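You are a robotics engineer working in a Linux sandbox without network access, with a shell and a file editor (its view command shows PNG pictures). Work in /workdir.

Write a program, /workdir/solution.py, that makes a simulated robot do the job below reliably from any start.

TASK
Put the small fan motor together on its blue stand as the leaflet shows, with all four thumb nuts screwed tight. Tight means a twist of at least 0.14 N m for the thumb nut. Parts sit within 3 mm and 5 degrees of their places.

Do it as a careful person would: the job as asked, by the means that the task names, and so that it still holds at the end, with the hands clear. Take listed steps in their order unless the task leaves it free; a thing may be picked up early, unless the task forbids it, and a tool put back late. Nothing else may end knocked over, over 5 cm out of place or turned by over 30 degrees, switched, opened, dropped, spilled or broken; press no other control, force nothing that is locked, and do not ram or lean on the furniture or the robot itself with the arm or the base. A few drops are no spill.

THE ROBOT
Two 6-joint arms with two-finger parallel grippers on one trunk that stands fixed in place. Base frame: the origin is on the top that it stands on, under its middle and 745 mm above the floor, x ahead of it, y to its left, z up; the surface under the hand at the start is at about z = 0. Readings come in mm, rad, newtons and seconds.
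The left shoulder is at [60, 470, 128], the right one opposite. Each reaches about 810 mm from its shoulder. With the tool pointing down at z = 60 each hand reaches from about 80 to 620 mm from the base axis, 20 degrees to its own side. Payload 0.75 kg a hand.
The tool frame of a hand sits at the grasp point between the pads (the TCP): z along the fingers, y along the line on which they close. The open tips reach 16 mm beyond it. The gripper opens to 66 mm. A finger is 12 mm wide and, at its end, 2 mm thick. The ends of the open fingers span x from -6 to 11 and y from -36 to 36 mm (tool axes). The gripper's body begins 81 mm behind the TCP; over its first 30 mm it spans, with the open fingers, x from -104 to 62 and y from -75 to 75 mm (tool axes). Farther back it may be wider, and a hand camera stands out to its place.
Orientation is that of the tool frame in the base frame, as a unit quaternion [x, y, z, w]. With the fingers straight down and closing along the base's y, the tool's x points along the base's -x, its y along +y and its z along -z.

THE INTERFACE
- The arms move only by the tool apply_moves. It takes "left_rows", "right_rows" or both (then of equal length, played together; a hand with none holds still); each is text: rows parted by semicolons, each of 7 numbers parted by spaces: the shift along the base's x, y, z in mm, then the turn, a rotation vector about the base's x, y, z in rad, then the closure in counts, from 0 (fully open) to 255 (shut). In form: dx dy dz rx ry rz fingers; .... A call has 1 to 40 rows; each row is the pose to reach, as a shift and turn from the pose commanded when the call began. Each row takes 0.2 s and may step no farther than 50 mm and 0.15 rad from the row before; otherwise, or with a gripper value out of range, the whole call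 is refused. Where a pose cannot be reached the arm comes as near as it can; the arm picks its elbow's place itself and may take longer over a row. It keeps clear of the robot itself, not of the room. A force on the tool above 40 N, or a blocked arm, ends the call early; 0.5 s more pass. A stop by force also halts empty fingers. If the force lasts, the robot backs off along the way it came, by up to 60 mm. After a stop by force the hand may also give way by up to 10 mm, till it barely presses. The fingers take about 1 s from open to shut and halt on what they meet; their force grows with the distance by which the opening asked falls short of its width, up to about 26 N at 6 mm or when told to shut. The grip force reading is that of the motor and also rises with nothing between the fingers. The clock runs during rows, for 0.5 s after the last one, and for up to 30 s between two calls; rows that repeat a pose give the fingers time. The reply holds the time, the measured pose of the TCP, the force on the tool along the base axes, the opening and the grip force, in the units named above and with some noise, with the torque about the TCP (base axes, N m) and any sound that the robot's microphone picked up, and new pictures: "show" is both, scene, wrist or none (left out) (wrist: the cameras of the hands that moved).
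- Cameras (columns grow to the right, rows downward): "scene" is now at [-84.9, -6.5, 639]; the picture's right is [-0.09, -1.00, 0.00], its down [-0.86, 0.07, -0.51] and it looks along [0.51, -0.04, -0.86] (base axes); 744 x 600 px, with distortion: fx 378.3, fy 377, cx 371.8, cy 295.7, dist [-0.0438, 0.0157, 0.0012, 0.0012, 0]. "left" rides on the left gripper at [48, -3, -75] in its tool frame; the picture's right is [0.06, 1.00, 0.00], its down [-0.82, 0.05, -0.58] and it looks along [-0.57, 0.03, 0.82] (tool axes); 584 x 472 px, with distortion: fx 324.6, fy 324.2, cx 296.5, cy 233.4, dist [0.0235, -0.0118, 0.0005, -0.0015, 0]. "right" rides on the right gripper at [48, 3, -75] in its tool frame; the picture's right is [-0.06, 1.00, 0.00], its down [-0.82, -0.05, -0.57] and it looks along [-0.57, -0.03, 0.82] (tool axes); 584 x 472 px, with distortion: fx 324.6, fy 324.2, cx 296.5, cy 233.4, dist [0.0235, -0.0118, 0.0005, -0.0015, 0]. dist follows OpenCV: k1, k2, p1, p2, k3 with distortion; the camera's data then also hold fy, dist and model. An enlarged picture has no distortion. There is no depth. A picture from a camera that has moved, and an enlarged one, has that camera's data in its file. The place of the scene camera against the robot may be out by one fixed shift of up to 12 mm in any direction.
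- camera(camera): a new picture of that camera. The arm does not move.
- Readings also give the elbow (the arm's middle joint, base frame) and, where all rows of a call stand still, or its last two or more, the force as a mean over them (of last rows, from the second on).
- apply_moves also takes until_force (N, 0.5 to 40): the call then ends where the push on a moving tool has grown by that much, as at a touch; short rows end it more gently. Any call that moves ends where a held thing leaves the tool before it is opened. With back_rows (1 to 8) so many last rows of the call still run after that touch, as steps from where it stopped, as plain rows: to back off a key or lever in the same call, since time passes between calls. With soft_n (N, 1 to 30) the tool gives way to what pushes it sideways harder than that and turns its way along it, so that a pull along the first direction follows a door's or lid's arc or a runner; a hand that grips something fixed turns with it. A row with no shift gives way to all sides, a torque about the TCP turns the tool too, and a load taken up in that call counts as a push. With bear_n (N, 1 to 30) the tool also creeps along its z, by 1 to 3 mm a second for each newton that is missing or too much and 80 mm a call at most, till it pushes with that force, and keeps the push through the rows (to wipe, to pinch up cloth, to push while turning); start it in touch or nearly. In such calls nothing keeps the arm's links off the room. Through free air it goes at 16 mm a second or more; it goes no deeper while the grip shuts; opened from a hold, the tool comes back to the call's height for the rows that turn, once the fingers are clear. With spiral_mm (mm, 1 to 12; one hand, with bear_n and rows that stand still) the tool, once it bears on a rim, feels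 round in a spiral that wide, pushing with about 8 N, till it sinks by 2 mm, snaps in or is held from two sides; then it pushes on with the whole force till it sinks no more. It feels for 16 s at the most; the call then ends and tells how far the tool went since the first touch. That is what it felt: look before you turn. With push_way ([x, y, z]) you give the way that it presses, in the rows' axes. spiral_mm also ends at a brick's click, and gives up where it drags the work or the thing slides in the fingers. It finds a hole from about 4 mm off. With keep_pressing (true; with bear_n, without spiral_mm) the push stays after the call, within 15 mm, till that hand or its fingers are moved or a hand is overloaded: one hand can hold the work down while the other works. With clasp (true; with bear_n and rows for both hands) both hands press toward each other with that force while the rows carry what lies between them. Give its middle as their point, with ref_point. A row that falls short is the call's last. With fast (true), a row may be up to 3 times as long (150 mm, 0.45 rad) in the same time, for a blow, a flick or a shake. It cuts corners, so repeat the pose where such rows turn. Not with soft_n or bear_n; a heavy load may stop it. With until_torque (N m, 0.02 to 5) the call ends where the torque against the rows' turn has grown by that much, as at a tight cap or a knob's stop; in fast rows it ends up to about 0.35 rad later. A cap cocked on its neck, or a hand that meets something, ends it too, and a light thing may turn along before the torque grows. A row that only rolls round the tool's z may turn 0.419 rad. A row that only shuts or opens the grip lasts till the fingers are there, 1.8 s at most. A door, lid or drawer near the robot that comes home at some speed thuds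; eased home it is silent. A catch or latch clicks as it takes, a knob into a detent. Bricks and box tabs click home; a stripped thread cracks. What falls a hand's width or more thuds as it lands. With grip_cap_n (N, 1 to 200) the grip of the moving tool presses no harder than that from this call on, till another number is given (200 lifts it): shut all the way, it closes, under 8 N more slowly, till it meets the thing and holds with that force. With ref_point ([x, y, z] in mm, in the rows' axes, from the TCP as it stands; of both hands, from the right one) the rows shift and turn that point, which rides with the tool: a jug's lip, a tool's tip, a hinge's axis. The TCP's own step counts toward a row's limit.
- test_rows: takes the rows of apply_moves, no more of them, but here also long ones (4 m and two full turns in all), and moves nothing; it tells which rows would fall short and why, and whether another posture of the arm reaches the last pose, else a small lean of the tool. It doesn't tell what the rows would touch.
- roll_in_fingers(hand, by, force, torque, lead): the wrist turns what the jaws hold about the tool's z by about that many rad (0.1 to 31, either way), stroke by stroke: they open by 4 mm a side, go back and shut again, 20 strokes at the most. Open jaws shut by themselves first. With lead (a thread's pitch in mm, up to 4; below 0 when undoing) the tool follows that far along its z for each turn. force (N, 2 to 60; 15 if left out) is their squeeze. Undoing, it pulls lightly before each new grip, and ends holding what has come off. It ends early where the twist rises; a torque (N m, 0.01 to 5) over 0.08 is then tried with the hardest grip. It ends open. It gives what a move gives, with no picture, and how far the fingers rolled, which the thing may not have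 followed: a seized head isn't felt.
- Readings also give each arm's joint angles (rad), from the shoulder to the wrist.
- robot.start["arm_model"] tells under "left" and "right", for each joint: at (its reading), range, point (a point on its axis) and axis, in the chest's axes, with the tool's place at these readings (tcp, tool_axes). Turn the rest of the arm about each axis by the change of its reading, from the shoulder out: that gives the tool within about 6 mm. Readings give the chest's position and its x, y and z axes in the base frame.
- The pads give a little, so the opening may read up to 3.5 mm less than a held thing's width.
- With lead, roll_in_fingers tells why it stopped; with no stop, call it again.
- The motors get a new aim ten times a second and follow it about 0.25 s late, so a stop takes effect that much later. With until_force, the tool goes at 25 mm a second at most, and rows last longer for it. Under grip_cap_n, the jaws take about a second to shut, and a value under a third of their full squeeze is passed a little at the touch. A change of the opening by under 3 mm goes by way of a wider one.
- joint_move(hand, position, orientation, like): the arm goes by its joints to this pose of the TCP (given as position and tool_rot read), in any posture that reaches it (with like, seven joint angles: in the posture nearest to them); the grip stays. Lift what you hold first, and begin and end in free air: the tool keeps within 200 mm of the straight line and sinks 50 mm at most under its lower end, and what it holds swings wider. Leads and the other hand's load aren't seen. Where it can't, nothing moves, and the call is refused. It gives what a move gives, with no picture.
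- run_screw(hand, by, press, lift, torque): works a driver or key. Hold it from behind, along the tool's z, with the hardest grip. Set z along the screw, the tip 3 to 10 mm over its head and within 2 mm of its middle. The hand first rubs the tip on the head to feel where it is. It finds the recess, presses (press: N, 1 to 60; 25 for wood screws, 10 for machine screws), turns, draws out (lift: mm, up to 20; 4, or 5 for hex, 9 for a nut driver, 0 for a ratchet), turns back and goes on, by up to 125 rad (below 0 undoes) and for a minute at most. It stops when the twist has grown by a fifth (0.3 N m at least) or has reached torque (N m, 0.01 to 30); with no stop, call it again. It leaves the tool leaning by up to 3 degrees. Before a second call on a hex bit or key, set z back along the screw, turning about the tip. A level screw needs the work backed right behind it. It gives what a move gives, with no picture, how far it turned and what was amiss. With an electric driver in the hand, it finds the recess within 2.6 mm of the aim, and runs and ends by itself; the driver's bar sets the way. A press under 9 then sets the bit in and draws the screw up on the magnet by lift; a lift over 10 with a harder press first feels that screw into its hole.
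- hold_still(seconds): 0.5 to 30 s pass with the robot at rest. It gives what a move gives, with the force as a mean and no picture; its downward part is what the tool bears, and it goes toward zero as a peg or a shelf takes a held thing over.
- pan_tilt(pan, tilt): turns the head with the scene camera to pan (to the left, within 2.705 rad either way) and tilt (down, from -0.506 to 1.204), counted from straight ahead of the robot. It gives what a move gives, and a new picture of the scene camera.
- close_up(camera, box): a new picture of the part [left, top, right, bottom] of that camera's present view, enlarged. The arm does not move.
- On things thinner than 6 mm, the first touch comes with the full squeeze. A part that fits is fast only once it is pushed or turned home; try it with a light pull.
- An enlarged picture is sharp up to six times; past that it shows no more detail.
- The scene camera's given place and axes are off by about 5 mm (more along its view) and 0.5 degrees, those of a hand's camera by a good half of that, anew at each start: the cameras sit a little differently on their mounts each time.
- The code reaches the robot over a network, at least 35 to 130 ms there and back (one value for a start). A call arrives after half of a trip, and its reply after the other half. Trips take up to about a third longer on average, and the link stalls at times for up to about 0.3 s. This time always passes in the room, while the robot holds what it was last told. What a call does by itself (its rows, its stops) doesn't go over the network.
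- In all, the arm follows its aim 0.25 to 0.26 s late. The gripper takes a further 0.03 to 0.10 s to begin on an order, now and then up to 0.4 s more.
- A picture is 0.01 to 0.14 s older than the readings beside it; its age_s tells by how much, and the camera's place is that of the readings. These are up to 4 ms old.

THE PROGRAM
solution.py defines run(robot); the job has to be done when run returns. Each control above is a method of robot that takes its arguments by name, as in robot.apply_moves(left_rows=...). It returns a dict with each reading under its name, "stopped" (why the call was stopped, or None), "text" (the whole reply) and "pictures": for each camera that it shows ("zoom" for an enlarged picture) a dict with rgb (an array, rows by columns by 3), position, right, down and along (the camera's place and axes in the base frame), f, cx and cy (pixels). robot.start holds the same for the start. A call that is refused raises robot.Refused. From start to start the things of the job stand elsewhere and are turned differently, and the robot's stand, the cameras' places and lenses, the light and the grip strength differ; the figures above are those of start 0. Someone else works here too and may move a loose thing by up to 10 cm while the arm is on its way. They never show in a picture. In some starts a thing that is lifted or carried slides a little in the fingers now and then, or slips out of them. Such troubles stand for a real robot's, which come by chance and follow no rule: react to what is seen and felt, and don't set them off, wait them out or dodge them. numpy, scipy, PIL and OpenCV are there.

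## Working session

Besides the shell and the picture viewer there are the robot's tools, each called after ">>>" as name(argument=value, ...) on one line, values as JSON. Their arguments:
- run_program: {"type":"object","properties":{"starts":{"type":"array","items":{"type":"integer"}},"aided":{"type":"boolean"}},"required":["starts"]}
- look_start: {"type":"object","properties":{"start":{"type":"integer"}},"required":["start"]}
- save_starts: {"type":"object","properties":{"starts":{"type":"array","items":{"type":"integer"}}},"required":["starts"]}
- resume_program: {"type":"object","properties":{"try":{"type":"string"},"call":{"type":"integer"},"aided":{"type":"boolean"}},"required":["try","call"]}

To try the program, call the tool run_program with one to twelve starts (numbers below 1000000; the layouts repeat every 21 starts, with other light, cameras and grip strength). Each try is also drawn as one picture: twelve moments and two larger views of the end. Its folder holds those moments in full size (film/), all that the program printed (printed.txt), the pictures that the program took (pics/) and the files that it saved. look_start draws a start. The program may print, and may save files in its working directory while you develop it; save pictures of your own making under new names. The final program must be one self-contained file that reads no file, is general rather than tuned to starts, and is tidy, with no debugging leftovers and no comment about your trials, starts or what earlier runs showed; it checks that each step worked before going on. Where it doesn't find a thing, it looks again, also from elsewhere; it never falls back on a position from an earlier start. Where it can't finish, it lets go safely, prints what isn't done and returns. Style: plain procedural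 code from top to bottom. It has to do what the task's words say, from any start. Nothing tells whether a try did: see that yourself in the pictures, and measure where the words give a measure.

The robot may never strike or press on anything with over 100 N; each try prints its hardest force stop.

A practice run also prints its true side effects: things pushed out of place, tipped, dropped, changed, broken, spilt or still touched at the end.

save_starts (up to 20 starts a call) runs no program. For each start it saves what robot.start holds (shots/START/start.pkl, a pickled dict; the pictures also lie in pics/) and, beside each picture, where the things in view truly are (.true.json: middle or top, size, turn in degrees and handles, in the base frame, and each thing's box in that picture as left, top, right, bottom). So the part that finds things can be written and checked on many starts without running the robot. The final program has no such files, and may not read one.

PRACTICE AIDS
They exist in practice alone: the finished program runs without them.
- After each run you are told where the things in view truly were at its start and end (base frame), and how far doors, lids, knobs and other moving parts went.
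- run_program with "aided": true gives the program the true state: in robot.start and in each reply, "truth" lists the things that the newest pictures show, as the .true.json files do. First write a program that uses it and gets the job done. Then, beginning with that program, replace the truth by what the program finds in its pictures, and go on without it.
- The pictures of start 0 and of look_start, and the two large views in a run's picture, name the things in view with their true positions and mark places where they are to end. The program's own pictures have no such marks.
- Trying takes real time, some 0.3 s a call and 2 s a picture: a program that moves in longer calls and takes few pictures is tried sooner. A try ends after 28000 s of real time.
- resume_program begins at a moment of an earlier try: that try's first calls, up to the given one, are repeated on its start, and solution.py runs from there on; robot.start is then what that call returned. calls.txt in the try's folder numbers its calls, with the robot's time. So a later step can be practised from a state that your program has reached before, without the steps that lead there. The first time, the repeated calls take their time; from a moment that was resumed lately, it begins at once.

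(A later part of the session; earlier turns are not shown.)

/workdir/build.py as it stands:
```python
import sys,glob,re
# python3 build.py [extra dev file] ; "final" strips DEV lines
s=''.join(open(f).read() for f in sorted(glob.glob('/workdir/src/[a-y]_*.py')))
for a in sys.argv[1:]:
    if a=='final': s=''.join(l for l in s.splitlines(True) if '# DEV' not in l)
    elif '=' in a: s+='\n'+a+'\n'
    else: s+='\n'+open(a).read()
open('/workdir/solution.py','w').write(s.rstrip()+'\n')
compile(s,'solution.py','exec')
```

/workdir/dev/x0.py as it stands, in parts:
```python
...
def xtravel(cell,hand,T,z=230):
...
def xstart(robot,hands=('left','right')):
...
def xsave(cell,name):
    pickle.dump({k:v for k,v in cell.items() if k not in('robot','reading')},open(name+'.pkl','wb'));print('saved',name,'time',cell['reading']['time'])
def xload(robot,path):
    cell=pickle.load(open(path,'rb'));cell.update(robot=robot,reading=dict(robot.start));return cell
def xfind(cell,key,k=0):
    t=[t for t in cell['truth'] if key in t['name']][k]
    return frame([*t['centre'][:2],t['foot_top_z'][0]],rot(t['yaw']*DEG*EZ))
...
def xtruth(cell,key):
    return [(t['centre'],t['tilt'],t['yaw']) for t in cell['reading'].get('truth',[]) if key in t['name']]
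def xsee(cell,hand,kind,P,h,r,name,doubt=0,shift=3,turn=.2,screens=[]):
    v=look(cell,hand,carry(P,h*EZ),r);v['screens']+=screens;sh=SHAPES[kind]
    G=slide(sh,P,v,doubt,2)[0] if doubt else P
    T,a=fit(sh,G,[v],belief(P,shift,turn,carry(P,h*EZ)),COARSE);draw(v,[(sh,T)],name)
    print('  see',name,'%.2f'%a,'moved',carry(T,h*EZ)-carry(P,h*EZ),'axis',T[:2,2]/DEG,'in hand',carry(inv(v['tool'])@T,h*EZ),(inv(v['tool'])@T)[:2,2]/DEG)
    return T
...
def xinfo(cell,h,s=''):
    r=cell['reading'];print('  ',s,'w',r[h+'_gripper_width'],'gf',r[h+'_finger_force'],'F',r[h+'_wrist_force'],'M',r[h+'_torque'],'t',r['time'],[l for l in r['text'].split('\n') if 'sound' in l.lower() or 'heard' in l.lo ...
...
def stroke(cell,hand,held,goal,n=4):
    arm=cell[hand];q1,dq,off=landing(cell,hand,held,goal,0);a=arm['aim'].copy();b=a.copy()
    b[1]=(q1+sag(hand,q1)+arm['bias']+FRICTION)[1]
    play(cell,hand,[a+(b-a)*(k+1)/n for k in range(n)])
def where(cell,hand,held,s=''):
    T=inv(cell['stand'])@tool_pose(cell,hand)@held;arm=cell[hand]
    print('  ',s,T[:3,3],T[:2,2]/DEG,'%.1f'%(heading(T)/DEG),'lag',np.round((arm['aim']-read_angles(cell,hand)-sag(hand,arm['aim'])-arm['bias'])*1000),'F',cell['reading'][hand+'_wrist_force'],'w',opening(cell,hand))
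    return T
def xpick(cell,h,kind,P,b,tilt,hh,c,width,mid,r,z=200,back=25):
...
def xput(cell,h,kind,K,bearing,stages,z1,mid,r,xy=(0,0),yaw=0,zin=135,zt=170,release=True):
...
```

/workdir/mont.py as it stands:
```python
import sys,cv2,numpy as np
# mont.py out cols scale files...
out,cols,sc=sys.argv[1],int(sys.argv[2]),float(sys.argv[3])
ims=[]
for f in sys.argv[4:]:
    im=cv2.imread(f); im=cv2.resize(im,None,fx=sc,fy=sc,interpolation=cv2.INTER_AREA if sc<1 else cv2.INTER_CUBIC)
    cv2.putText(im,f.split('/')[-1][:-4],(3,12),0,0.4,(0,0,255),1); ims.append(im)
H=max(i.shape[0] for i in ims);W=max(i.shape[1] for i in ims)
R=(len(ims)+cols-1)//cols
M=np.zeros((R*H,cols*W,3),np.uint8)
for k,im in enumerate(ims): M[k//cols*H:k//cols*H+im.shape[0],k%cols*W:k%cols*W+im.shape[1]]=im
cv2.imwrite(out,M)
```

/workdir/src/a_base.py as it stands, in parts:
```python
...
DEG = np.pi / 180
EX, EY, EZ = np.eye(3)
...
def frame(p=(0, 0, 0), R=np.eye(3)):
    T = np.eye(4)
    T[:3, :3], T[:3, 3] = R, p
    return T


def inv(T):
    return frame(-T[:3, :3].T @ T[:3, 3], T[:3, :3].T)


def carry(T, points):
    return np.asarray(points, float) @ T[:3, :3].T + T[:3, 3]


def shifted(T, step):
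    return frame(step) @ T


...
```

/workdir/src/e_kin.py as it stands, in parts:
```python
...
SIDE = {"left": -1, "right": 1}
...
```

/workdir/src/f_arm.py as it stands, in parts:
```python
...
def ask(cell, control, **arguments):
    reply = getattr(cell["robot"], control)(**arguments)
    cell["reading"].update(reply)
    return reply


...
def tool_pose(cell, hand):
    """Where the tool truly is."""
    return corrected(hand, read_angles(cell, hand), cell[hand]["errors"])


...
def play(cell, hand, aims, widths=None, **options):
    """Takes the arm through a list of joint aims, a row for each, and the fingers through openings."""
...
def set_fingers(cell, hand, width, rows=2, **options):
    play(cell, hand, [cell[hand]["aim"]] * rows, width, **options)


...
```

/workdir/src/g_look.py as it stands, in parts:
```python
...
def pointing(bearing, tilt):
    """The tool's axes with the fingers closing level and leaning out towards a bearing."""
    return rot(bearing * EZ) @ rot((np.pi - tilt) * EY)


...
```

```bash
cd /workdir; d=$(ls -d runs/*|tail -1); head -n -22 $d/printed.txt | cut -c1-130; tail -1 $d/calls.txt; python3 mont.py view/a.png 8 0.28 $d/d*.jpg
```

```text
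  see table 0.85 moved [-0.06  0.24 -0.11] axis [-0.07  0.09] in hand [ 7.89  0.49 41.16] [-33.11   0.26]
    steady 4 [-0.54 -0.48] [-0.25 -1.04 -0.27]
at grasp [ 1.03 -0.16  1.21]
   shut w 12.7 gf 26.2 F [-1.2, -0.1, 2.8] M [-0.03, -0.05, 0.0] t 374.7 []
  see up 0.71 moved [ 0.12  0.01 -0.01] axis [-1.71  0.73] in hand [ 6.12  0.04 14.26] [-31.9  -0. ]
   over [ -3.5   -1.58 171.42] [0.28 0.37] 48.3 lag [ -1.  16.  -0. -16.  -0.  13.] F [-1.8, 1.6, -0.7] w 12.7
   hover [ -1.6   -1.29 162.22] [0.31 0.63] 48.6 lag [ -2.  16.  10. -18.  -2.  11.] F [0.4, -0.4, 1.9] w 12.7
   relaxed [ -1.86  -2.04 160.53] [0.21 0.17] 48.3 lag [-1. -1.  1. -5.  0.  5.] F [1.7, -2.4, -0.4] w 12.7
  stand 0.57 [ 0.46 -0.39 -0.03]
  see shaft 0.74 moved [ 0.84 -0.8   0.18] axis [-0.05 -0.12] in hand [22.72  2.96 40.86] [-31.92  -0.39]
  see hover 0.74 moved [ 0.07 -0.07 -0.06] axis [0.2  0.18] in hand [ 6.07  0.04 14.36] [-31.89   0.  ]
    steady 1 [0.42 0.23] [-0.34 -0.74 -1.02]
   stroke [  1.1   -1.01 148.64] [ 0.82 -0.72] 49.9 lag [-0. 17.  0.  1.  1. -2.] F [-0.2, 1.6, 0.3] w 12.7
   down [-0.    0.21 90.77] [0.18 0.2 ] 48.9 lag [ -1.  16.  11. -11.  -8.   7.] F [0.6, -0.2, 1.6] w 12.7
   stroke [-0.55  1.32 83.61] [ 0.49 -0.23] 48.7 lag [  1.  17.   2. -14.   1.  13.] F [-0.3, 1.1, 0.3] w 12.7
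  see in 0.48 moved [ 0.19 -0.19 -0.11] axis [0.18 0.06] in hand [ 5.9   0.05 14.6 ] [-31.54  -0.01]
  see done 0.19 moved [ 0.59 -0.35 -2.23] axis [ 0.31 -1.4 ] in hand [19.29  0.29 39.45] [-32.21  -0.97]
spacer DONE [ 0.56 -0.22 85.77  1.  ] [([353.0, 20.0, 92.0], 0, 52.0)]
  see table 0.88 moved [ 0.31  0.45 -0.73] axis [-0.04 -0.05] in hand [ 3.8   0.71 42.56] [-9.99 -0.32]
    steady 1 [-0.21 -0.3 ] [-0.93 -0.    0.19]
at grasp [ 0.28 -0.2   0.21]
   shut w 57.7 gf 26.3 F [-0.2, 1.4, 2.4] M [0.08, -0.08, 0.07] t 418.4 []
  see up 0.84 moved [-0.07  0.17 -0.19] axis [-0.32  0.93] in hand [ 4.13 -0.04 15.23] [-8.96  0.05]
   over [  1.73   0.57 167.51] [0.07 0.35] 0.0 lag [ 3. 11.  0. -2. -1.  1.] F [0.5, -1.7, 0.7] w 57.7
   hover [  1.09   1.01 156.64] [ 0.4  -0.14] 0.1 lag [  7. -15.   7.  -8.  -4.   6.] F [5.4, -5.6, 1.7] w 57.7
   relaxed [  0.08   0.41 158.66] [ 0.22 -0.13] -0.1 lag [ 1. -1.  0. -1. -1.  1.] F [0.2, -0.9, -1.1] w 57.7
  stand 0.63 [-0.17 -0.74  0.31]
  see shaft 0.00 moved [0. 0. 0.] axis [0. 0.] in hand [ 9.4  -0.06 51.51] [-8.82 -0.17]
  see hover 0.83 moved [ 0.02 -0.03 -0.07] axis [ 0.24 -0.12] in hand [ 4.11 -0.02 15.3 ] [-8.94  0.06]
    steady 0 [-0.37  0.01] [-0.7  -0.64  0.07]
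   stroke [  0.9   -0.57 149.53] [ 0.65 -0.7 ] -0.1 lag [ 1. 22. -5. -1.  6.  1.] F [1.1, -1.9, 1.1] w 57.7
   hover [  0.71   0.34 124.03] [ 0.18 -0.37] 0.2 lag [  3. -19.  19.  -1. -12.  -6.] F [4.9, -6.3, 1.3] w 57.7
  stand 0.59 [-0.28  0.01  0.14]
  see hover 0.81 moved [-0.    0.01  0.  ] axis [ 0.17 -0.4 ] in hand [ 4.12 -0.02 15.3 ] [-8.97  0.06]
    steady 1 [ 0.35 -0.06] [-0.33 -0.41  0.17]
   stroke [ -0.72  -0.49 117.1 ] [ 0.4  -0.32] -0.1 lag [ 2. 23. -5.  0. 10. -1.] F [0.4, 0.0, 1.2] w 57.7
   down [ 0.3   0.24 78.52] [-0.12 -0.07] 0.1 lag [-1. 12.  9.  2. -3. -6.] F [1.0, -1.6, -0.1] w 57.7
   stroke [ 0.49 -0.24 78.  ] [-0.13  0.09] 0.0 lag [-1. 21.  7. -1.  1. -3.] F [-1.2, 0.4, 7.8] w 57.7
  see in 0.78 moved [-0.01  0.03  0.05] axis [-0.12  0.08] in hand [ 4.14 -0.03 15.25] [-8.98  0.06]
  see done 0.80 moved [ 0.38 -0.16 -0.06] axis [-0.11  0.02] in hand [ 9.47 -1.68 43.44] [-9.26  0.19]
bell DONE [ 0.4  -0.16 77.94  1.  ] [([353.0, 20.0, 96.0], 0, 0.0)]
  see table 0.67 moved [0.41 0.01 0.17] axis [-0.11  0.36] in hand [ 6.26 -2.45 43.94] [-14.86   0.2 ]
    steady 0 [ 0.24 -1.54] [-0.83 -0.81 -0.01]
at grasp [-0.3   1.02  3.43]
   shut w 13.2 gf 26.1 F [0.4, -0.5, 0.0] M [0.06, 0.05, -0.01] t 460.7 []
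  see up 0.81 moved [ 0.42 -0.35  0.89] axis [-1.59  1.89] in hand [ 3.1   0.05 15.96] [-12.72  -0.12]
   over [ -0.86  -0.15 169.46] [-0.23 -0.12] 107.3 lag [-1. -9.  3.  2.  1. -1.] F [5.0, -6.8, 1.7] w 13.2
   hover [ -0.47   0.04 159.53] [-0.01  0.05] 107.4 lag [ -3. -10.   7.   4.  -2.  -7.] F [4.0, -6.2, 0.8] w 13.2
   relaxed [  0.59   0.27 161.24] [-0.16 -0.02] 107.4 lag [-0. -0.  1.  1. -1. -1.] F [-0.3, 0.5, -0.9] w 13.2
  stand 0.62 [ 0.18 -0.37 -0.14]
  see shaft 0.76 moved [ 0.   -0.46 -0.59] axis [-0.64  0.57] in hand [10.69 -0.87 49.95] [-11.97  -0.1 ]
  see hover 0.85 moved [-0.03  0.04  0.06] axis [-0.28  0.09] in hand [ 3.13  0.04 15.89] [-12.56  -0.14]
    steady 3 [0.01 0.31] [-0.66 -0.51 -0.2 ]
   stroke [  0.26  -1.19 148.97] [ 0.73 -0.75] 107.3 lag [ 1. 18.  1. -2.  2. -0.] F [0.4, -0.5, 1.1] w 13.2
   hover [ -0.47   0.31 103.47] [ 0.22 -0.25] 107.1 lag [  3. -15.   9.  -4.  -6.   5.] F [4.3, -5.7, 0.7] w 13.2
  stand 0.59 [ 0.02 -0.1  -0.03]
  see hover 0.69 moved [-0.06  0.07  0.14] axis [ 0.23 -0.21] in hand [ 3.19  0.04 15.73] [-12.54  -0.1 ]
    steady 2 [0.16 0.28] [-0.1  -0.    0.08]
   stroke [-0.26 -0.09 95.44] [ 0.25 -0.44] 107.2 lag [ 2. 18. -3. -2. -1.  2.] F [-3.2, 4.9, 1.2] w 13.2
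   down [-0.52  0.2  92.94] [ 0.1  -0.23] 107.3 lag [ -3. -13.  14.   1. -11.   0.] F [4.3, -4.5, 2.2] w 13.2
   stroke [-0.37  0.15 92.81] [0.15 0.13] 107.4 lag [-1. 25.  7. -3. -3.  2.] F [-2.2, 3.0, 7.3] w 13.2
  see in 0.58 moved [-0.13  0.14  0.15] axis [ 0.39 -0.12] in hand [ 3.34  0.03 15.54] [-12.88  -0.08]
  see done 0.68 moved [-0.85  0.74  1.93] axis [ 0.27 -0.31] in hand [ 9.02 -0.31 42.79] [-12.69  -0.25]
bush DONE [-0.88  0.77 93.93  1.  ] [([353.0, 20.0, 50.0], 0, 119.0), ([353.0, 20.0, 108.0], 0, 112.0)]
  see table 0.77 moved [ 0.7  -0.16 -0.04] axis [-0.21  0.24] in hand [ 3.97  0.07 42.77] [-14.58  -0.21]
    steady 1 [-0.79  0.33] [-0.2  -0.46 -0.  ]
at grasp [ 1.7  -0.64  4.42]
   shut w 24.5 gf 26.3 F [-4.0, 4.4, 0.7] M [-0.07, -0.06, 0.01] t 512.0 []
  see up 0.69 moved [ 0.23 -0.12 -0.17] axis [-1.91 -0.79] in hand [ 4.61  0.07 16.2 ] [-14.04  -1.88]
   over [ -0.44  -0.14 169.01] [ 0.13 -0.28] -6.1 lag [  1. -16.  13.   4.  -8.   1.] F [3.5, -5.2, 2.1] w 24.5
   hover [ -1.05   0.65 114.08] [ 0.14 -0.02] -6.4 lag [-2. 14.  6. -0. -6.  2.] F [0.4, -1.4, 1.2] w 24.5
   relaxed [ -1.03  -0.25 112.53] [ 0.15 -0.33] -5.8 lag [-1. -2.  1.  1. -2. -3.] F [-0.3, 0.8, -1.6] w 24.5
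  stand 0.60 [ 0.08 -0.2  -0.05]
  see hover 0.67 moved [ 0.17 -0.17 -0.2 ] axis [-0.13  0.02] in hand [ 4.43  0.1  16.46] [-13.6   -1.87]
    steady 3 [-0.17  0.3 ] [-0.37 -0.2  -1.69]
   stroke [  0.47  -0.68 104.45] [ 0.32 -0.27] -4.5 lag [ 0. 23. -1. -0.  6.  1.] F [-1.2, -0.1, 0.9] w 24.5
   down [ 0.49  0.51 96.  ] [ 0.09 -0.09] -6.1 lag [ -1. -12.  10.   3.  -5.  -3.] F [4.7, -5.1, 0.9] w 24.5
   stroke [ 0.9  -0.03 94.99] [-0.02  0.22] -6.0 lag [-0. 22.  4.  1.  5. -4.] F [0.7, -0.2, 4.5] w 24.5
  see in 0.67 moved [ 0.05 -0.05 -0.01] axis [-0.03  0.48] in hand [ 4.36  0.1  16.48] [-13.41  -1.71]
  see done 0.72 moved [ 0.75 -0.05 -0.91] axis [-0.35  0.45] in hand [12.26  1.24 44.98] [-13.28  -2.04]
ring DONE [ 0.78 -0.09 95.09  1.  ] [([353.0, 21.0, 110.0], 0, -5.0), ([353.0, 20.0, 52.0], 0, 0.0)]
  see table 0.76 moved [ 1.39 -0.22  4.29] axis [ 3.4  -9.35] in hand [ 5.34 -1.7  52.68] [-19.91 -10.01]
    steady 1 [-0.75 -0.05] [ 0.31 -1.02  0.14]
at grasp [ 0.96 -0.74  1.39]
   shut w 23.2 gf 26.5 F [-1.1, 0.1, 2.8] M [0.15, -0.15, -0.04] t 569.4 []
  see up 0.70 moved [-0.49 -0.07 -0.19] axis [ 2.41 -9.94] in hand [ 7.97  0.06 20.59] [-18.72  -0.12]
   over [ -1.67   1.01 167.34] [-0.11 -0.53] 0.0 lag [ 0. 15. -4. -0.  8. -3.] F [0.8, 3.0, 1.1] w 23.2
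315 641.5 s apply_moves
```

View /workdir/view/a.png

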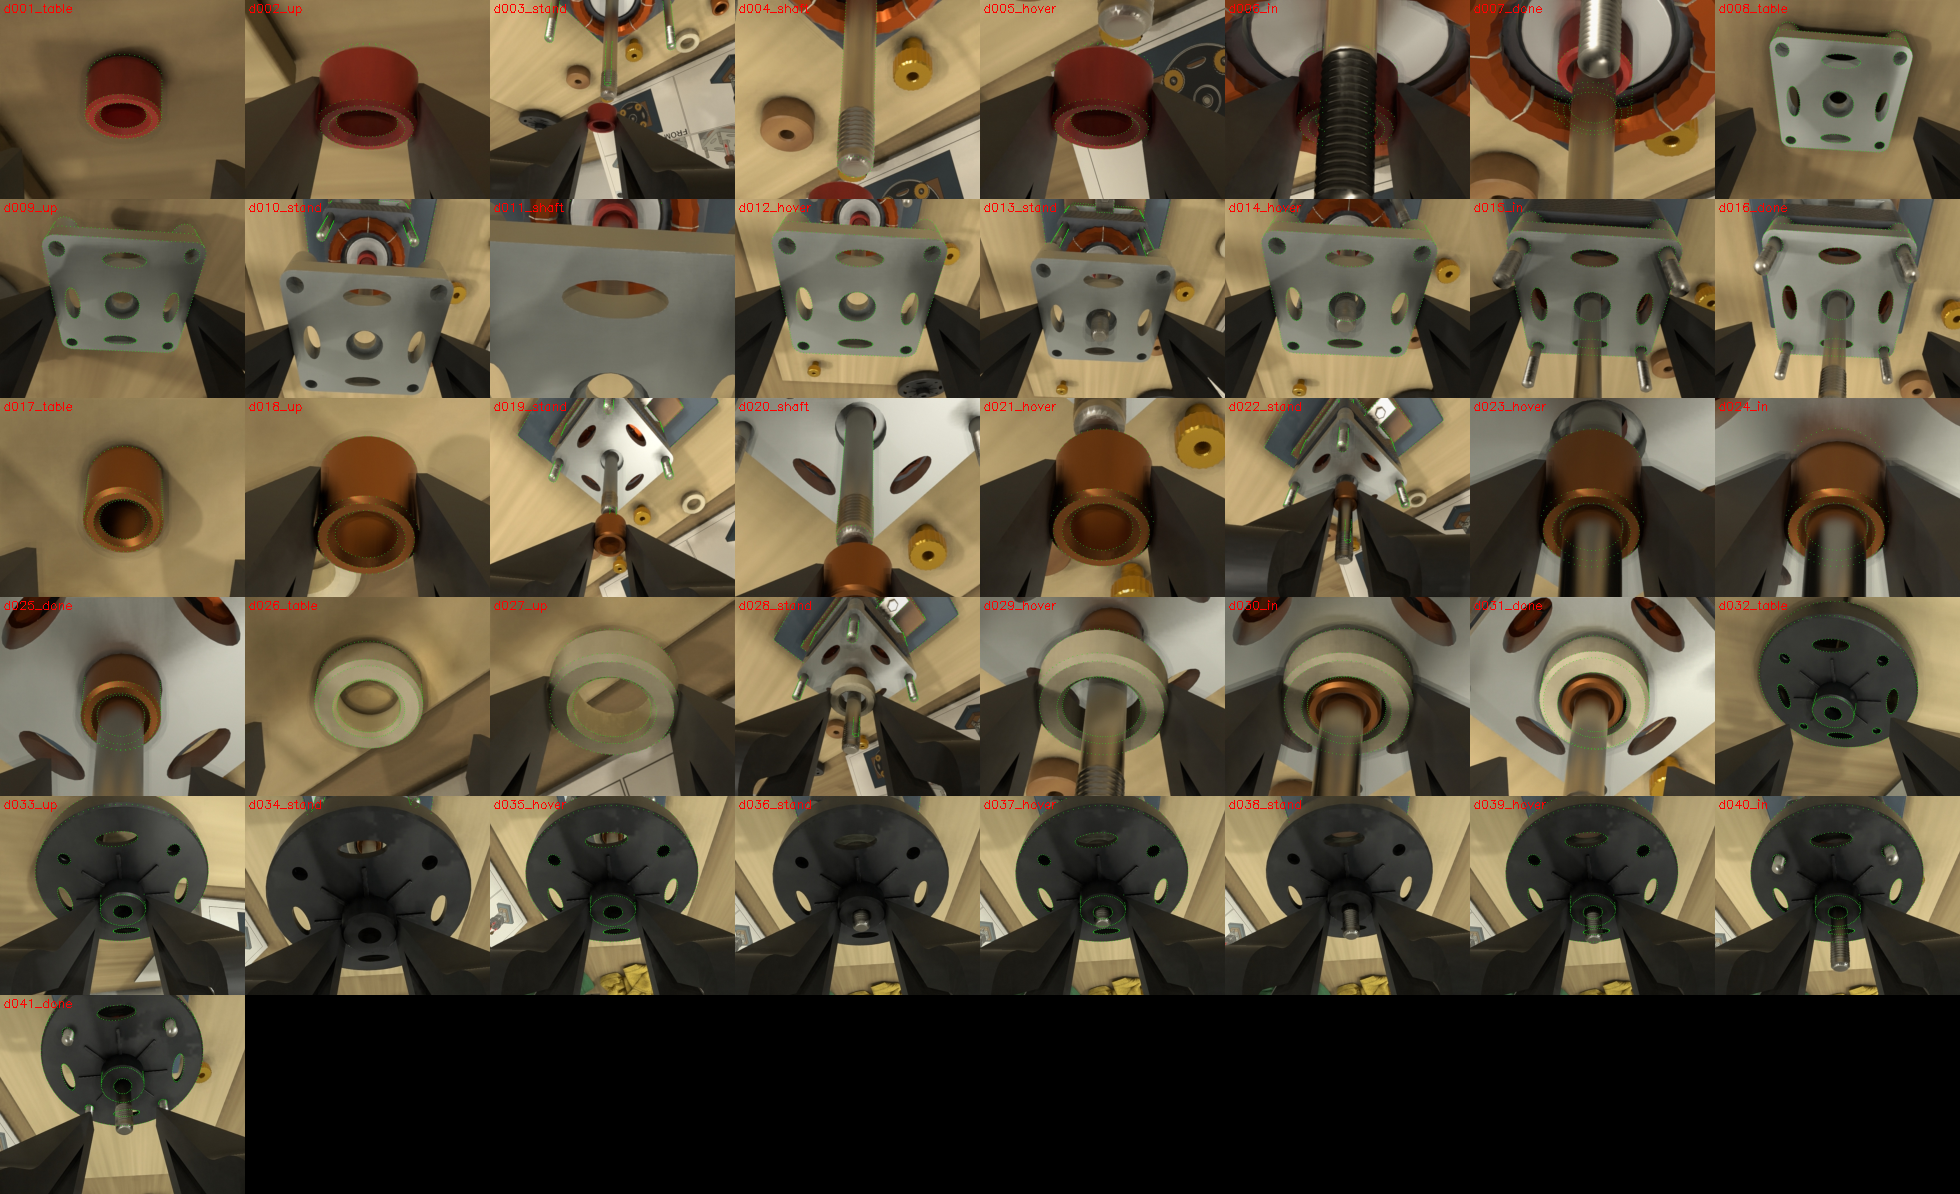

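```bash
cd /workdir
cat > dev/x1.py <<'E'
def park(cell,h): xtravel(cell,h,frame([250,-430*SIDE[h],300],pointing(0,0)))
def extra(r): return [l for l in r['text'].split('\n') if not l.startswith(('left_','right_','chest','head','time'))]
def run(robot):
    cell=xload(robot,'/workdir/runs/014_start0/s4.pkl');h='left';S=cell['stand']
    K=xpick(cell,h,'nut',xfind(cell,'nut',0),-60*DEG,0,17.5,(0.5,0,11),36,12,18)
    K=xput(cell,h,'nut',K,-45,[118],114,12,18,xy=(-24,24),zin=135,zt=190,release=False);xsave(cell,'s5')
    for k in range(8):
        r=ask(cell,'roll_in_fingers',hand=h,by=6.28,force=20,lead=0.8);print(extra(r));where(cell,h,K,'rolled');xinfo(cell,h)
        P=xsee(cell,h,'nut',frame(carry(S,[-24,24,114])),12,22,'roll',6,(.5,.5,5),.05);print((inv(S)@P)[:3,3],xtruth(cell,'nut'))
E
python3 build.py dev/x0.py dev/x1.py
```

```text
(no output)
```

>>> resume_program(try="014_start0", call=315, aided=true)

```text
start 0: the program crashed; ended at 666 s after 11 calls; force stops 0; side effects: none; picture: runs/015_start0/film.png
truly, at the start (base frame, mm): bronze bush middle [421.0, 113.0, 16.0], turned 125.0 degrees; felt oil ring middle [482.0, 20.0, 14.0], turned -1.0 degrees; bronze bush middle [459.0, 61.0, 16.0], turned 116.0 degrees; felt oil ring middle [261.0, 268.0, 14.0], turned -3.0 degrees; copper wound stator middle [278.0, 175.0, 26.0], turned 3.0 degrees; rotor middle [178.0, -207.0, 59.0], turned 99.0 degrees; shaft spacer middle [452.0, 359.0, 5.0], turned 79.0 degrees; end bell middle [101.0, 72.0, 9.0], turned 11.0 degrees; round vented cover middle [479.0, -285.0, 19.0], turned -72.0 degrees; thumb nut middle [275.0, 90.0, 20.0], turned 87.0 degrees; thumb nut middle [489.0, -110.0, 20.0], turned 100.0 degrees; thumb nut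 middle [292.0, -235.0, 20.0], turned -117.0 degrees; thumb nut middle [446.0, -29.0, 20.0], turned 162.0 degrees; motor stand middle [353.0, 20.0, 68.0], turned -90.0 degrees; motor parts board middle [363.0, 20.0, 13.0], turned -90.0 degrees; motor leaflet middle [621.0, 17.0, 133.0], turned -93.0 degrees
truly, at the end (base frame, mm): copper wound stator middle [353.0, 20.0, 77.0], turned 0.0 degrees; rotor middle [354.0, 21.0, 103.0], turned 96.0 degrees; shaft spacer middle [354.0, 20.0, 92.0], turned 68.0 degrees; end bell middle [353.0, 20.0, 96.0], turned 0.0 degrees; round vented cover middle [356.0, 22.0, 135.0], turned 10.0 degrees; thumb nut middle [285.0, 92.0, 19.0], turned 103.0 degrees; thumb nut middle [489.0, -110.0, 20.0], turned 100.0 degrees; thumb nut middle [292.0, -235.0, 20.0], turned -117.0 degrees; thumb nut middle [446.0, -29.0, 20.0], turned 162.0 degrees; motor stand middle [353.0, 20.0, 68.0], turned -90.0 degrees; motor parts board middle [363.0, 20.0, 13.0], turned -90.0 degrees; motor leaflet middle [621.0, 17.0, 133.0], turned -93.0 degrees
  see table 0.61 moved [-0.08  0.47  0.42] axis [ 0.27 -0.38] in hand [ 2.12  1.38 44.18] [-0.92 -0.2 ]
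    steady 1 [-0.31  0.29] [-0.9  -0.55  0.03]
at grasp [ 1.07 -1.12  2.58]
   shut w 18.9 gf 25.9 F [-1.5, 4.1, 1.9] M [-0.31, -0.27, -0.02] t 662.3 []
  see up 0.66 moved [-0.1   0.2   0.05] axis [ 0.72 -0.43] in hand [ 1.8   0.01 19.26] [-0.37  0.23]
Traceback (most recent call last):
  File "solution.py", line 780, in run
    K=xput(cell,h,'nut',K,-45,[118],114,12,18,xy=(-24,24),zin=135,zt=190,release=False);xsave(cell,'s5')
  File "solution.py", line 754, in xput
    xtravel(cell,h,at(zin)@inv(K),zt);where(cell,h,K,'over')
    ~~~~~~~^^^^^^^^^^^^^^^^^^^^^^^^^^
  File "solution.py", line 674, in xtravel
    play(cell,hand,aims_along(cell,hand,path))
    ~~~~^^^^^^^^^^^^^^^^^^^^^^^^^^^^^^^^^^^^^^
  File "solution.py", line 533, in play
    raise RuntimeError("the %s arm was stopped: %s" % (hand, reply["stopped"]))
RuntimeError: the left arm was stopped: stopped in row 7 (left hand): the held thing left the tool; the commanded pose is now the measured one
```

```bash
cd /workdir; d=$(ls -d runs/*|tail -1); head -n -12 $d/printed.txt | cut -c1-300; grep -m1 -B1 roll $d/calls.txt; python3 mont.py view/a.png 7 0.28 $d/d*.jpg
```

```text
  see table 0.61 moved [-0.08  0.47  0.42] axis [ 0.27 -0.38] in hand [ 2.12  1.38 44.18] [-0.92 -0.2 ]
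    steady 1 [-0.31  0.29] [-0.9  -0.55  0.03]
at grasp [ 1.07 -1.12  2.58]
   shut w 18.9 gf 25.9 F [-1.5, 4.1, 1.9] M [-0.31, -0.27, -0.02] t 662.3 []
  see up 0.66 moved [-0.1   0.2   0.05] axis [ 0.72 -0.43] in hand [ 1.8   0.01 19.26] [-0.37  0.23]
Traceback (most recent call last):
```

View /workdir/view/a.png

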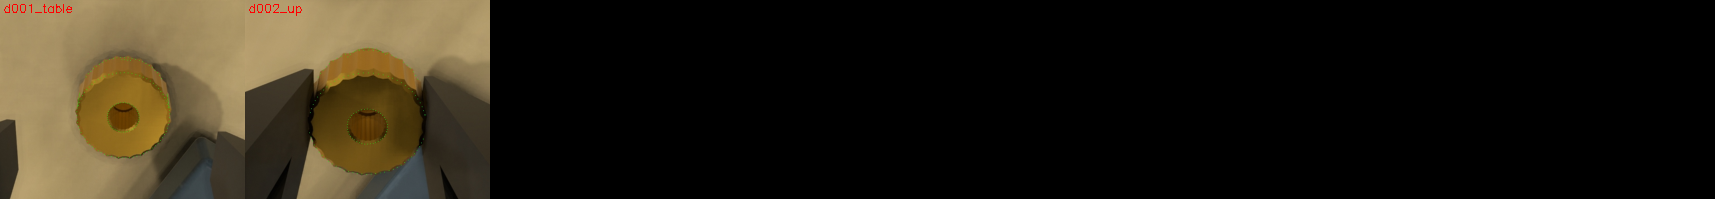

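```bash
cd /workdir && ls runs/015_start0/film; python3 -c "
import cv2;print(cv2.imread('/workdir/runs/015_start0/film.png').shape)"
```

```text
00_348s.png
01_366s.png
02_388s.png
03_432s.png
04_455s.png
05_481s.png
06_507s.png
07_535s.png
08_564s.png
09_626s.png
10_659s.png
11_666s.png
(1000, 1280, 3)
```

View /workdir/runs/015_start0/film.png

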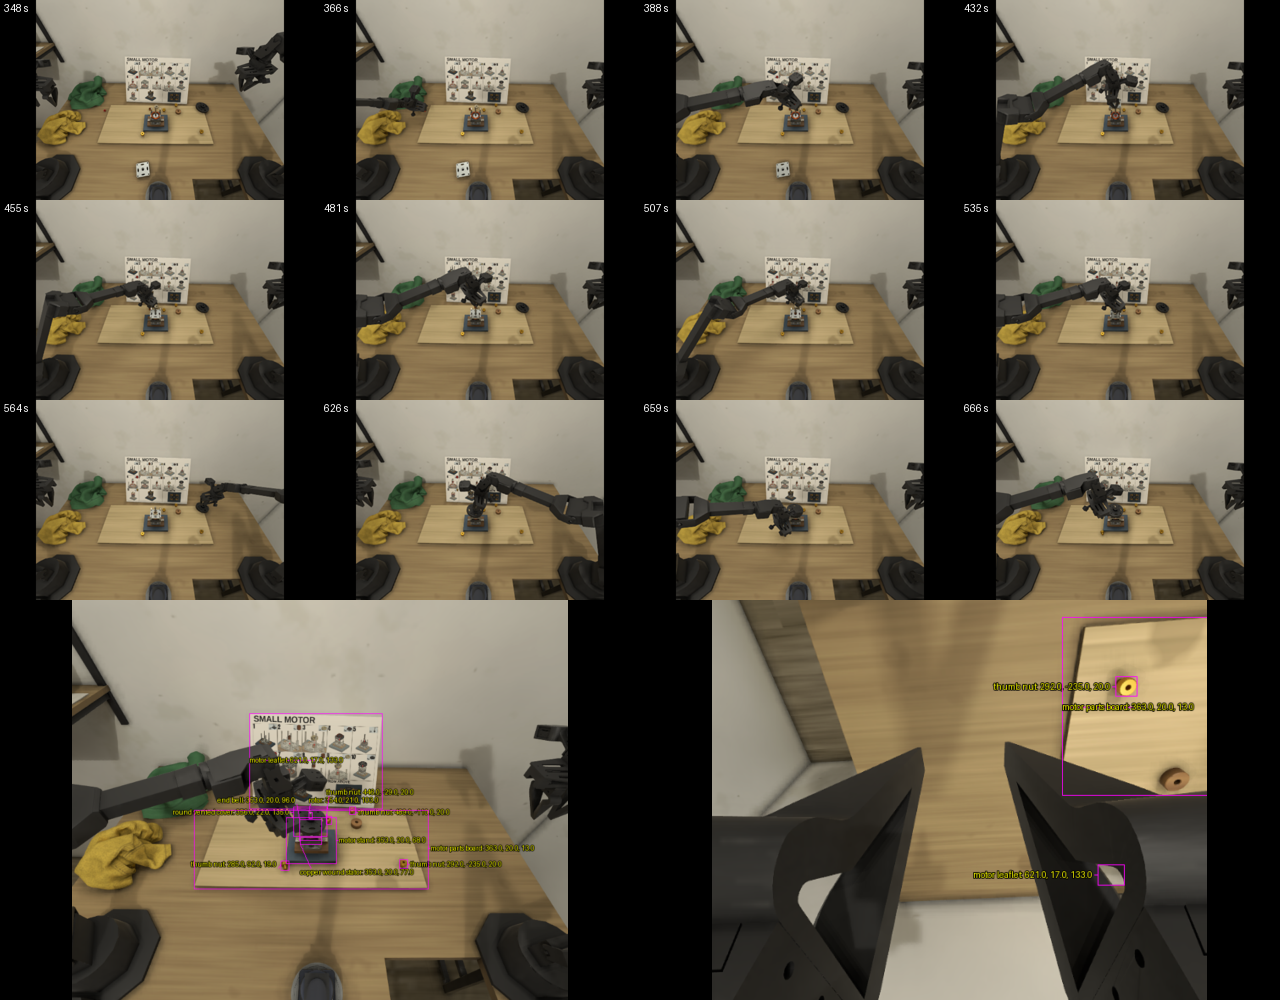

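```bash
cd /workdir && python3 - <<'E'
import cv2,glob,numpy as np
fs=sorted(glob.glob('runs/015_start0/film/*'))[-3:]+sorted(glob.glob('runs/014_start0/film/*'))[-3:]
print(fs)
o=[]
for f in fs:
    im=cv2.imread(f);print(im.shape)
    o.append(cv2.resize(im[220:460,230:490],None,fx=2.3,fy=2.3,interpolation=cv2.INTER_CUBIC))
cv2.imwrite('view/a.png',np.vstack([np.hstack(o[:3]),np.hstack(o[3:])]))
E
tail -14 runs/015_start0/calls.txt; sed -n 313,315p runs/014_start0/calls.txt; ls runs/015_start0/pics | tail -12
```

```text
['runs/015_start0/film/09_626s.png', 'runs/015_start0/film/10_659s.png', 'runs/015_start0/film/11_666s.png', 'runs/014_start0/film/09_551s.png', 'runs/014_start0/film/10_581s.png', 'runs/014_start0/film/11_642s.png']
(400, 640, 3)
(400, 640, 3)
(400, 640, 3)
(400, 640, 3)
(400, 640, 3)
(400, 640, 3)
313 630.5 s apply_moves
314 639.1 s apply_moves
315 642.9 s apply_moves
316 651.6 s apply_moves
317 652.8 s apply_moves
318 652.9 s close_up
319 653.9 s apply_moves
320 656.7 s apply_moves
321 659.5 s apply_moves
322 660.9 s apply_moves
323 662.3 s apply_moves
324 663.6 s apply_moves
325 663.7 s close_up
326 665.7 s apply_moves
313 629.1 s apply_moves
314 637.7 s apply_moves
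315 641.5 s apply_moves
370_zoom.json
370_zoom.png
378_zoom.json
378_zoom.png
```

View /workdir/view/a.png

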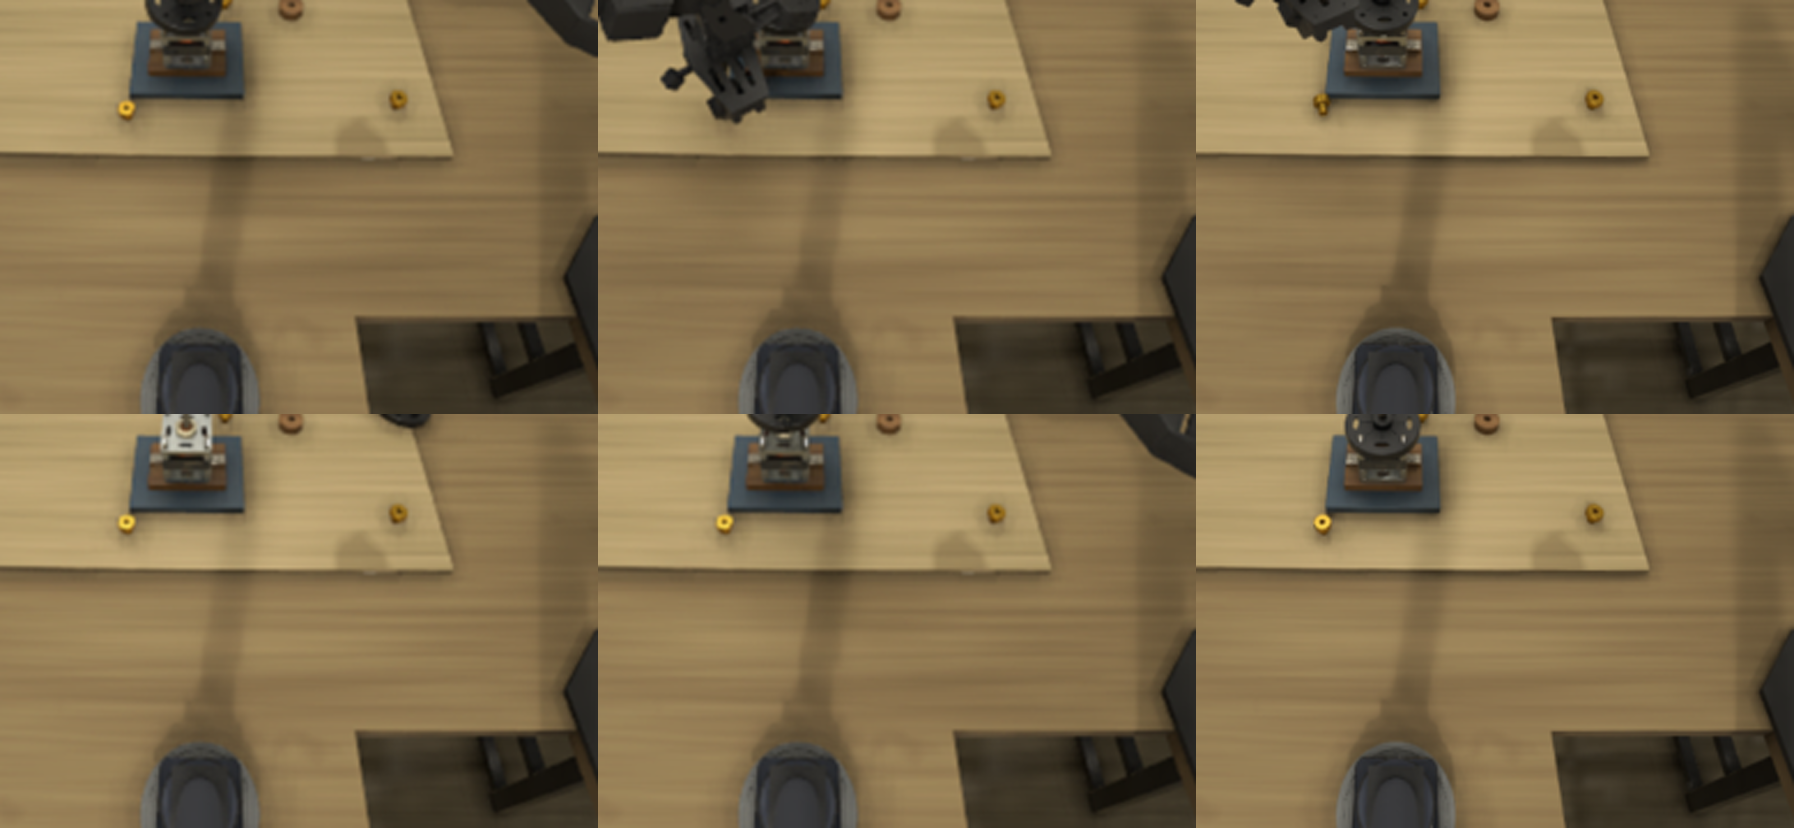

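```bash
cd /workdir
cat > dev/x1.py <<'E'
def park(cell,h): xtravel(cell,h,frame([250,-430*SIDE[h],300],pointing(0,0)))
def extra(r): return [l for l in r['text'].split('\n') if not l.startswith(('left_','right_','chest','head','time','left joints'))]
def run(robot):
    var=int(os.getcwd().split('start')[-1])//21;t0=time.time()
    cell=xstart(robot,('left',));h='left';S=cell['stand']
    K=xpick(cell,h,'nut',xfind(cell,'nut',0),-130*DEG,0,17.5,(0.5,0,(9,6,9)[var]),36,12,18)
    K=xput(cell,h,'nut',K,-45,[118],114,12,18,xy=(-24,24),zin=135,zt=190,release=False);xsave(cell,'s5');print(time.time()-t0)
    if var<2:
      for k in range(5):
        r=ask(cell,'roll_in_fingers',hand=h,by=(6.28,6.28,12.56,31,31)[k],force=20,lead=0.8,**({'torque':.2} if var else {}));print(extra(r));where(cell,h,K,'rolled');xinfo(cell,h)
        P=xsee(cell,h,'nut',tool_pose(cell,h)@K,12,22,'roll',6,(3,3,5),.05);print((inv(S)@P)[:3,3],xtruth(cell,'nut'),time.time()-t0)
    else:
      arm=cell[h]
      def roll(to,w,**kw):
        a=arm['aim'].copy();n=int(abs(to-a[5])/.14)+1
        play(cell,h,[a+np.eye(6)[5]*(to-a[5])*(k+1)/n for k in range(n)],w,**kw)
      for k in range(4):
        for to in (0,2.4):
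            roll(-to,0);where(cell,h,K,'rolled');xinfo(cell,h)
        P=xsee(cell,h,'nut',tool_pose(cell,h)@K,12,22,'roll',6,(3,3,5),.05);print((inv(S)@P)[:3,3],xtruth(cell,'nut'),time.time()-t0)
        T=tool_pose(cell,h)@K;stroke(cell,h,K,shifted(T,4*EZ));set_fingers(cell,h,26);roll(2.4,26);set_fingers(cell,h,0);stroke(cell,h,K,shifted(T,-3*EZ));where(cell,h,K,'regrip')
E
python3 build.py dev/x0.py dev/x1.py
```

```text
(no output)
```

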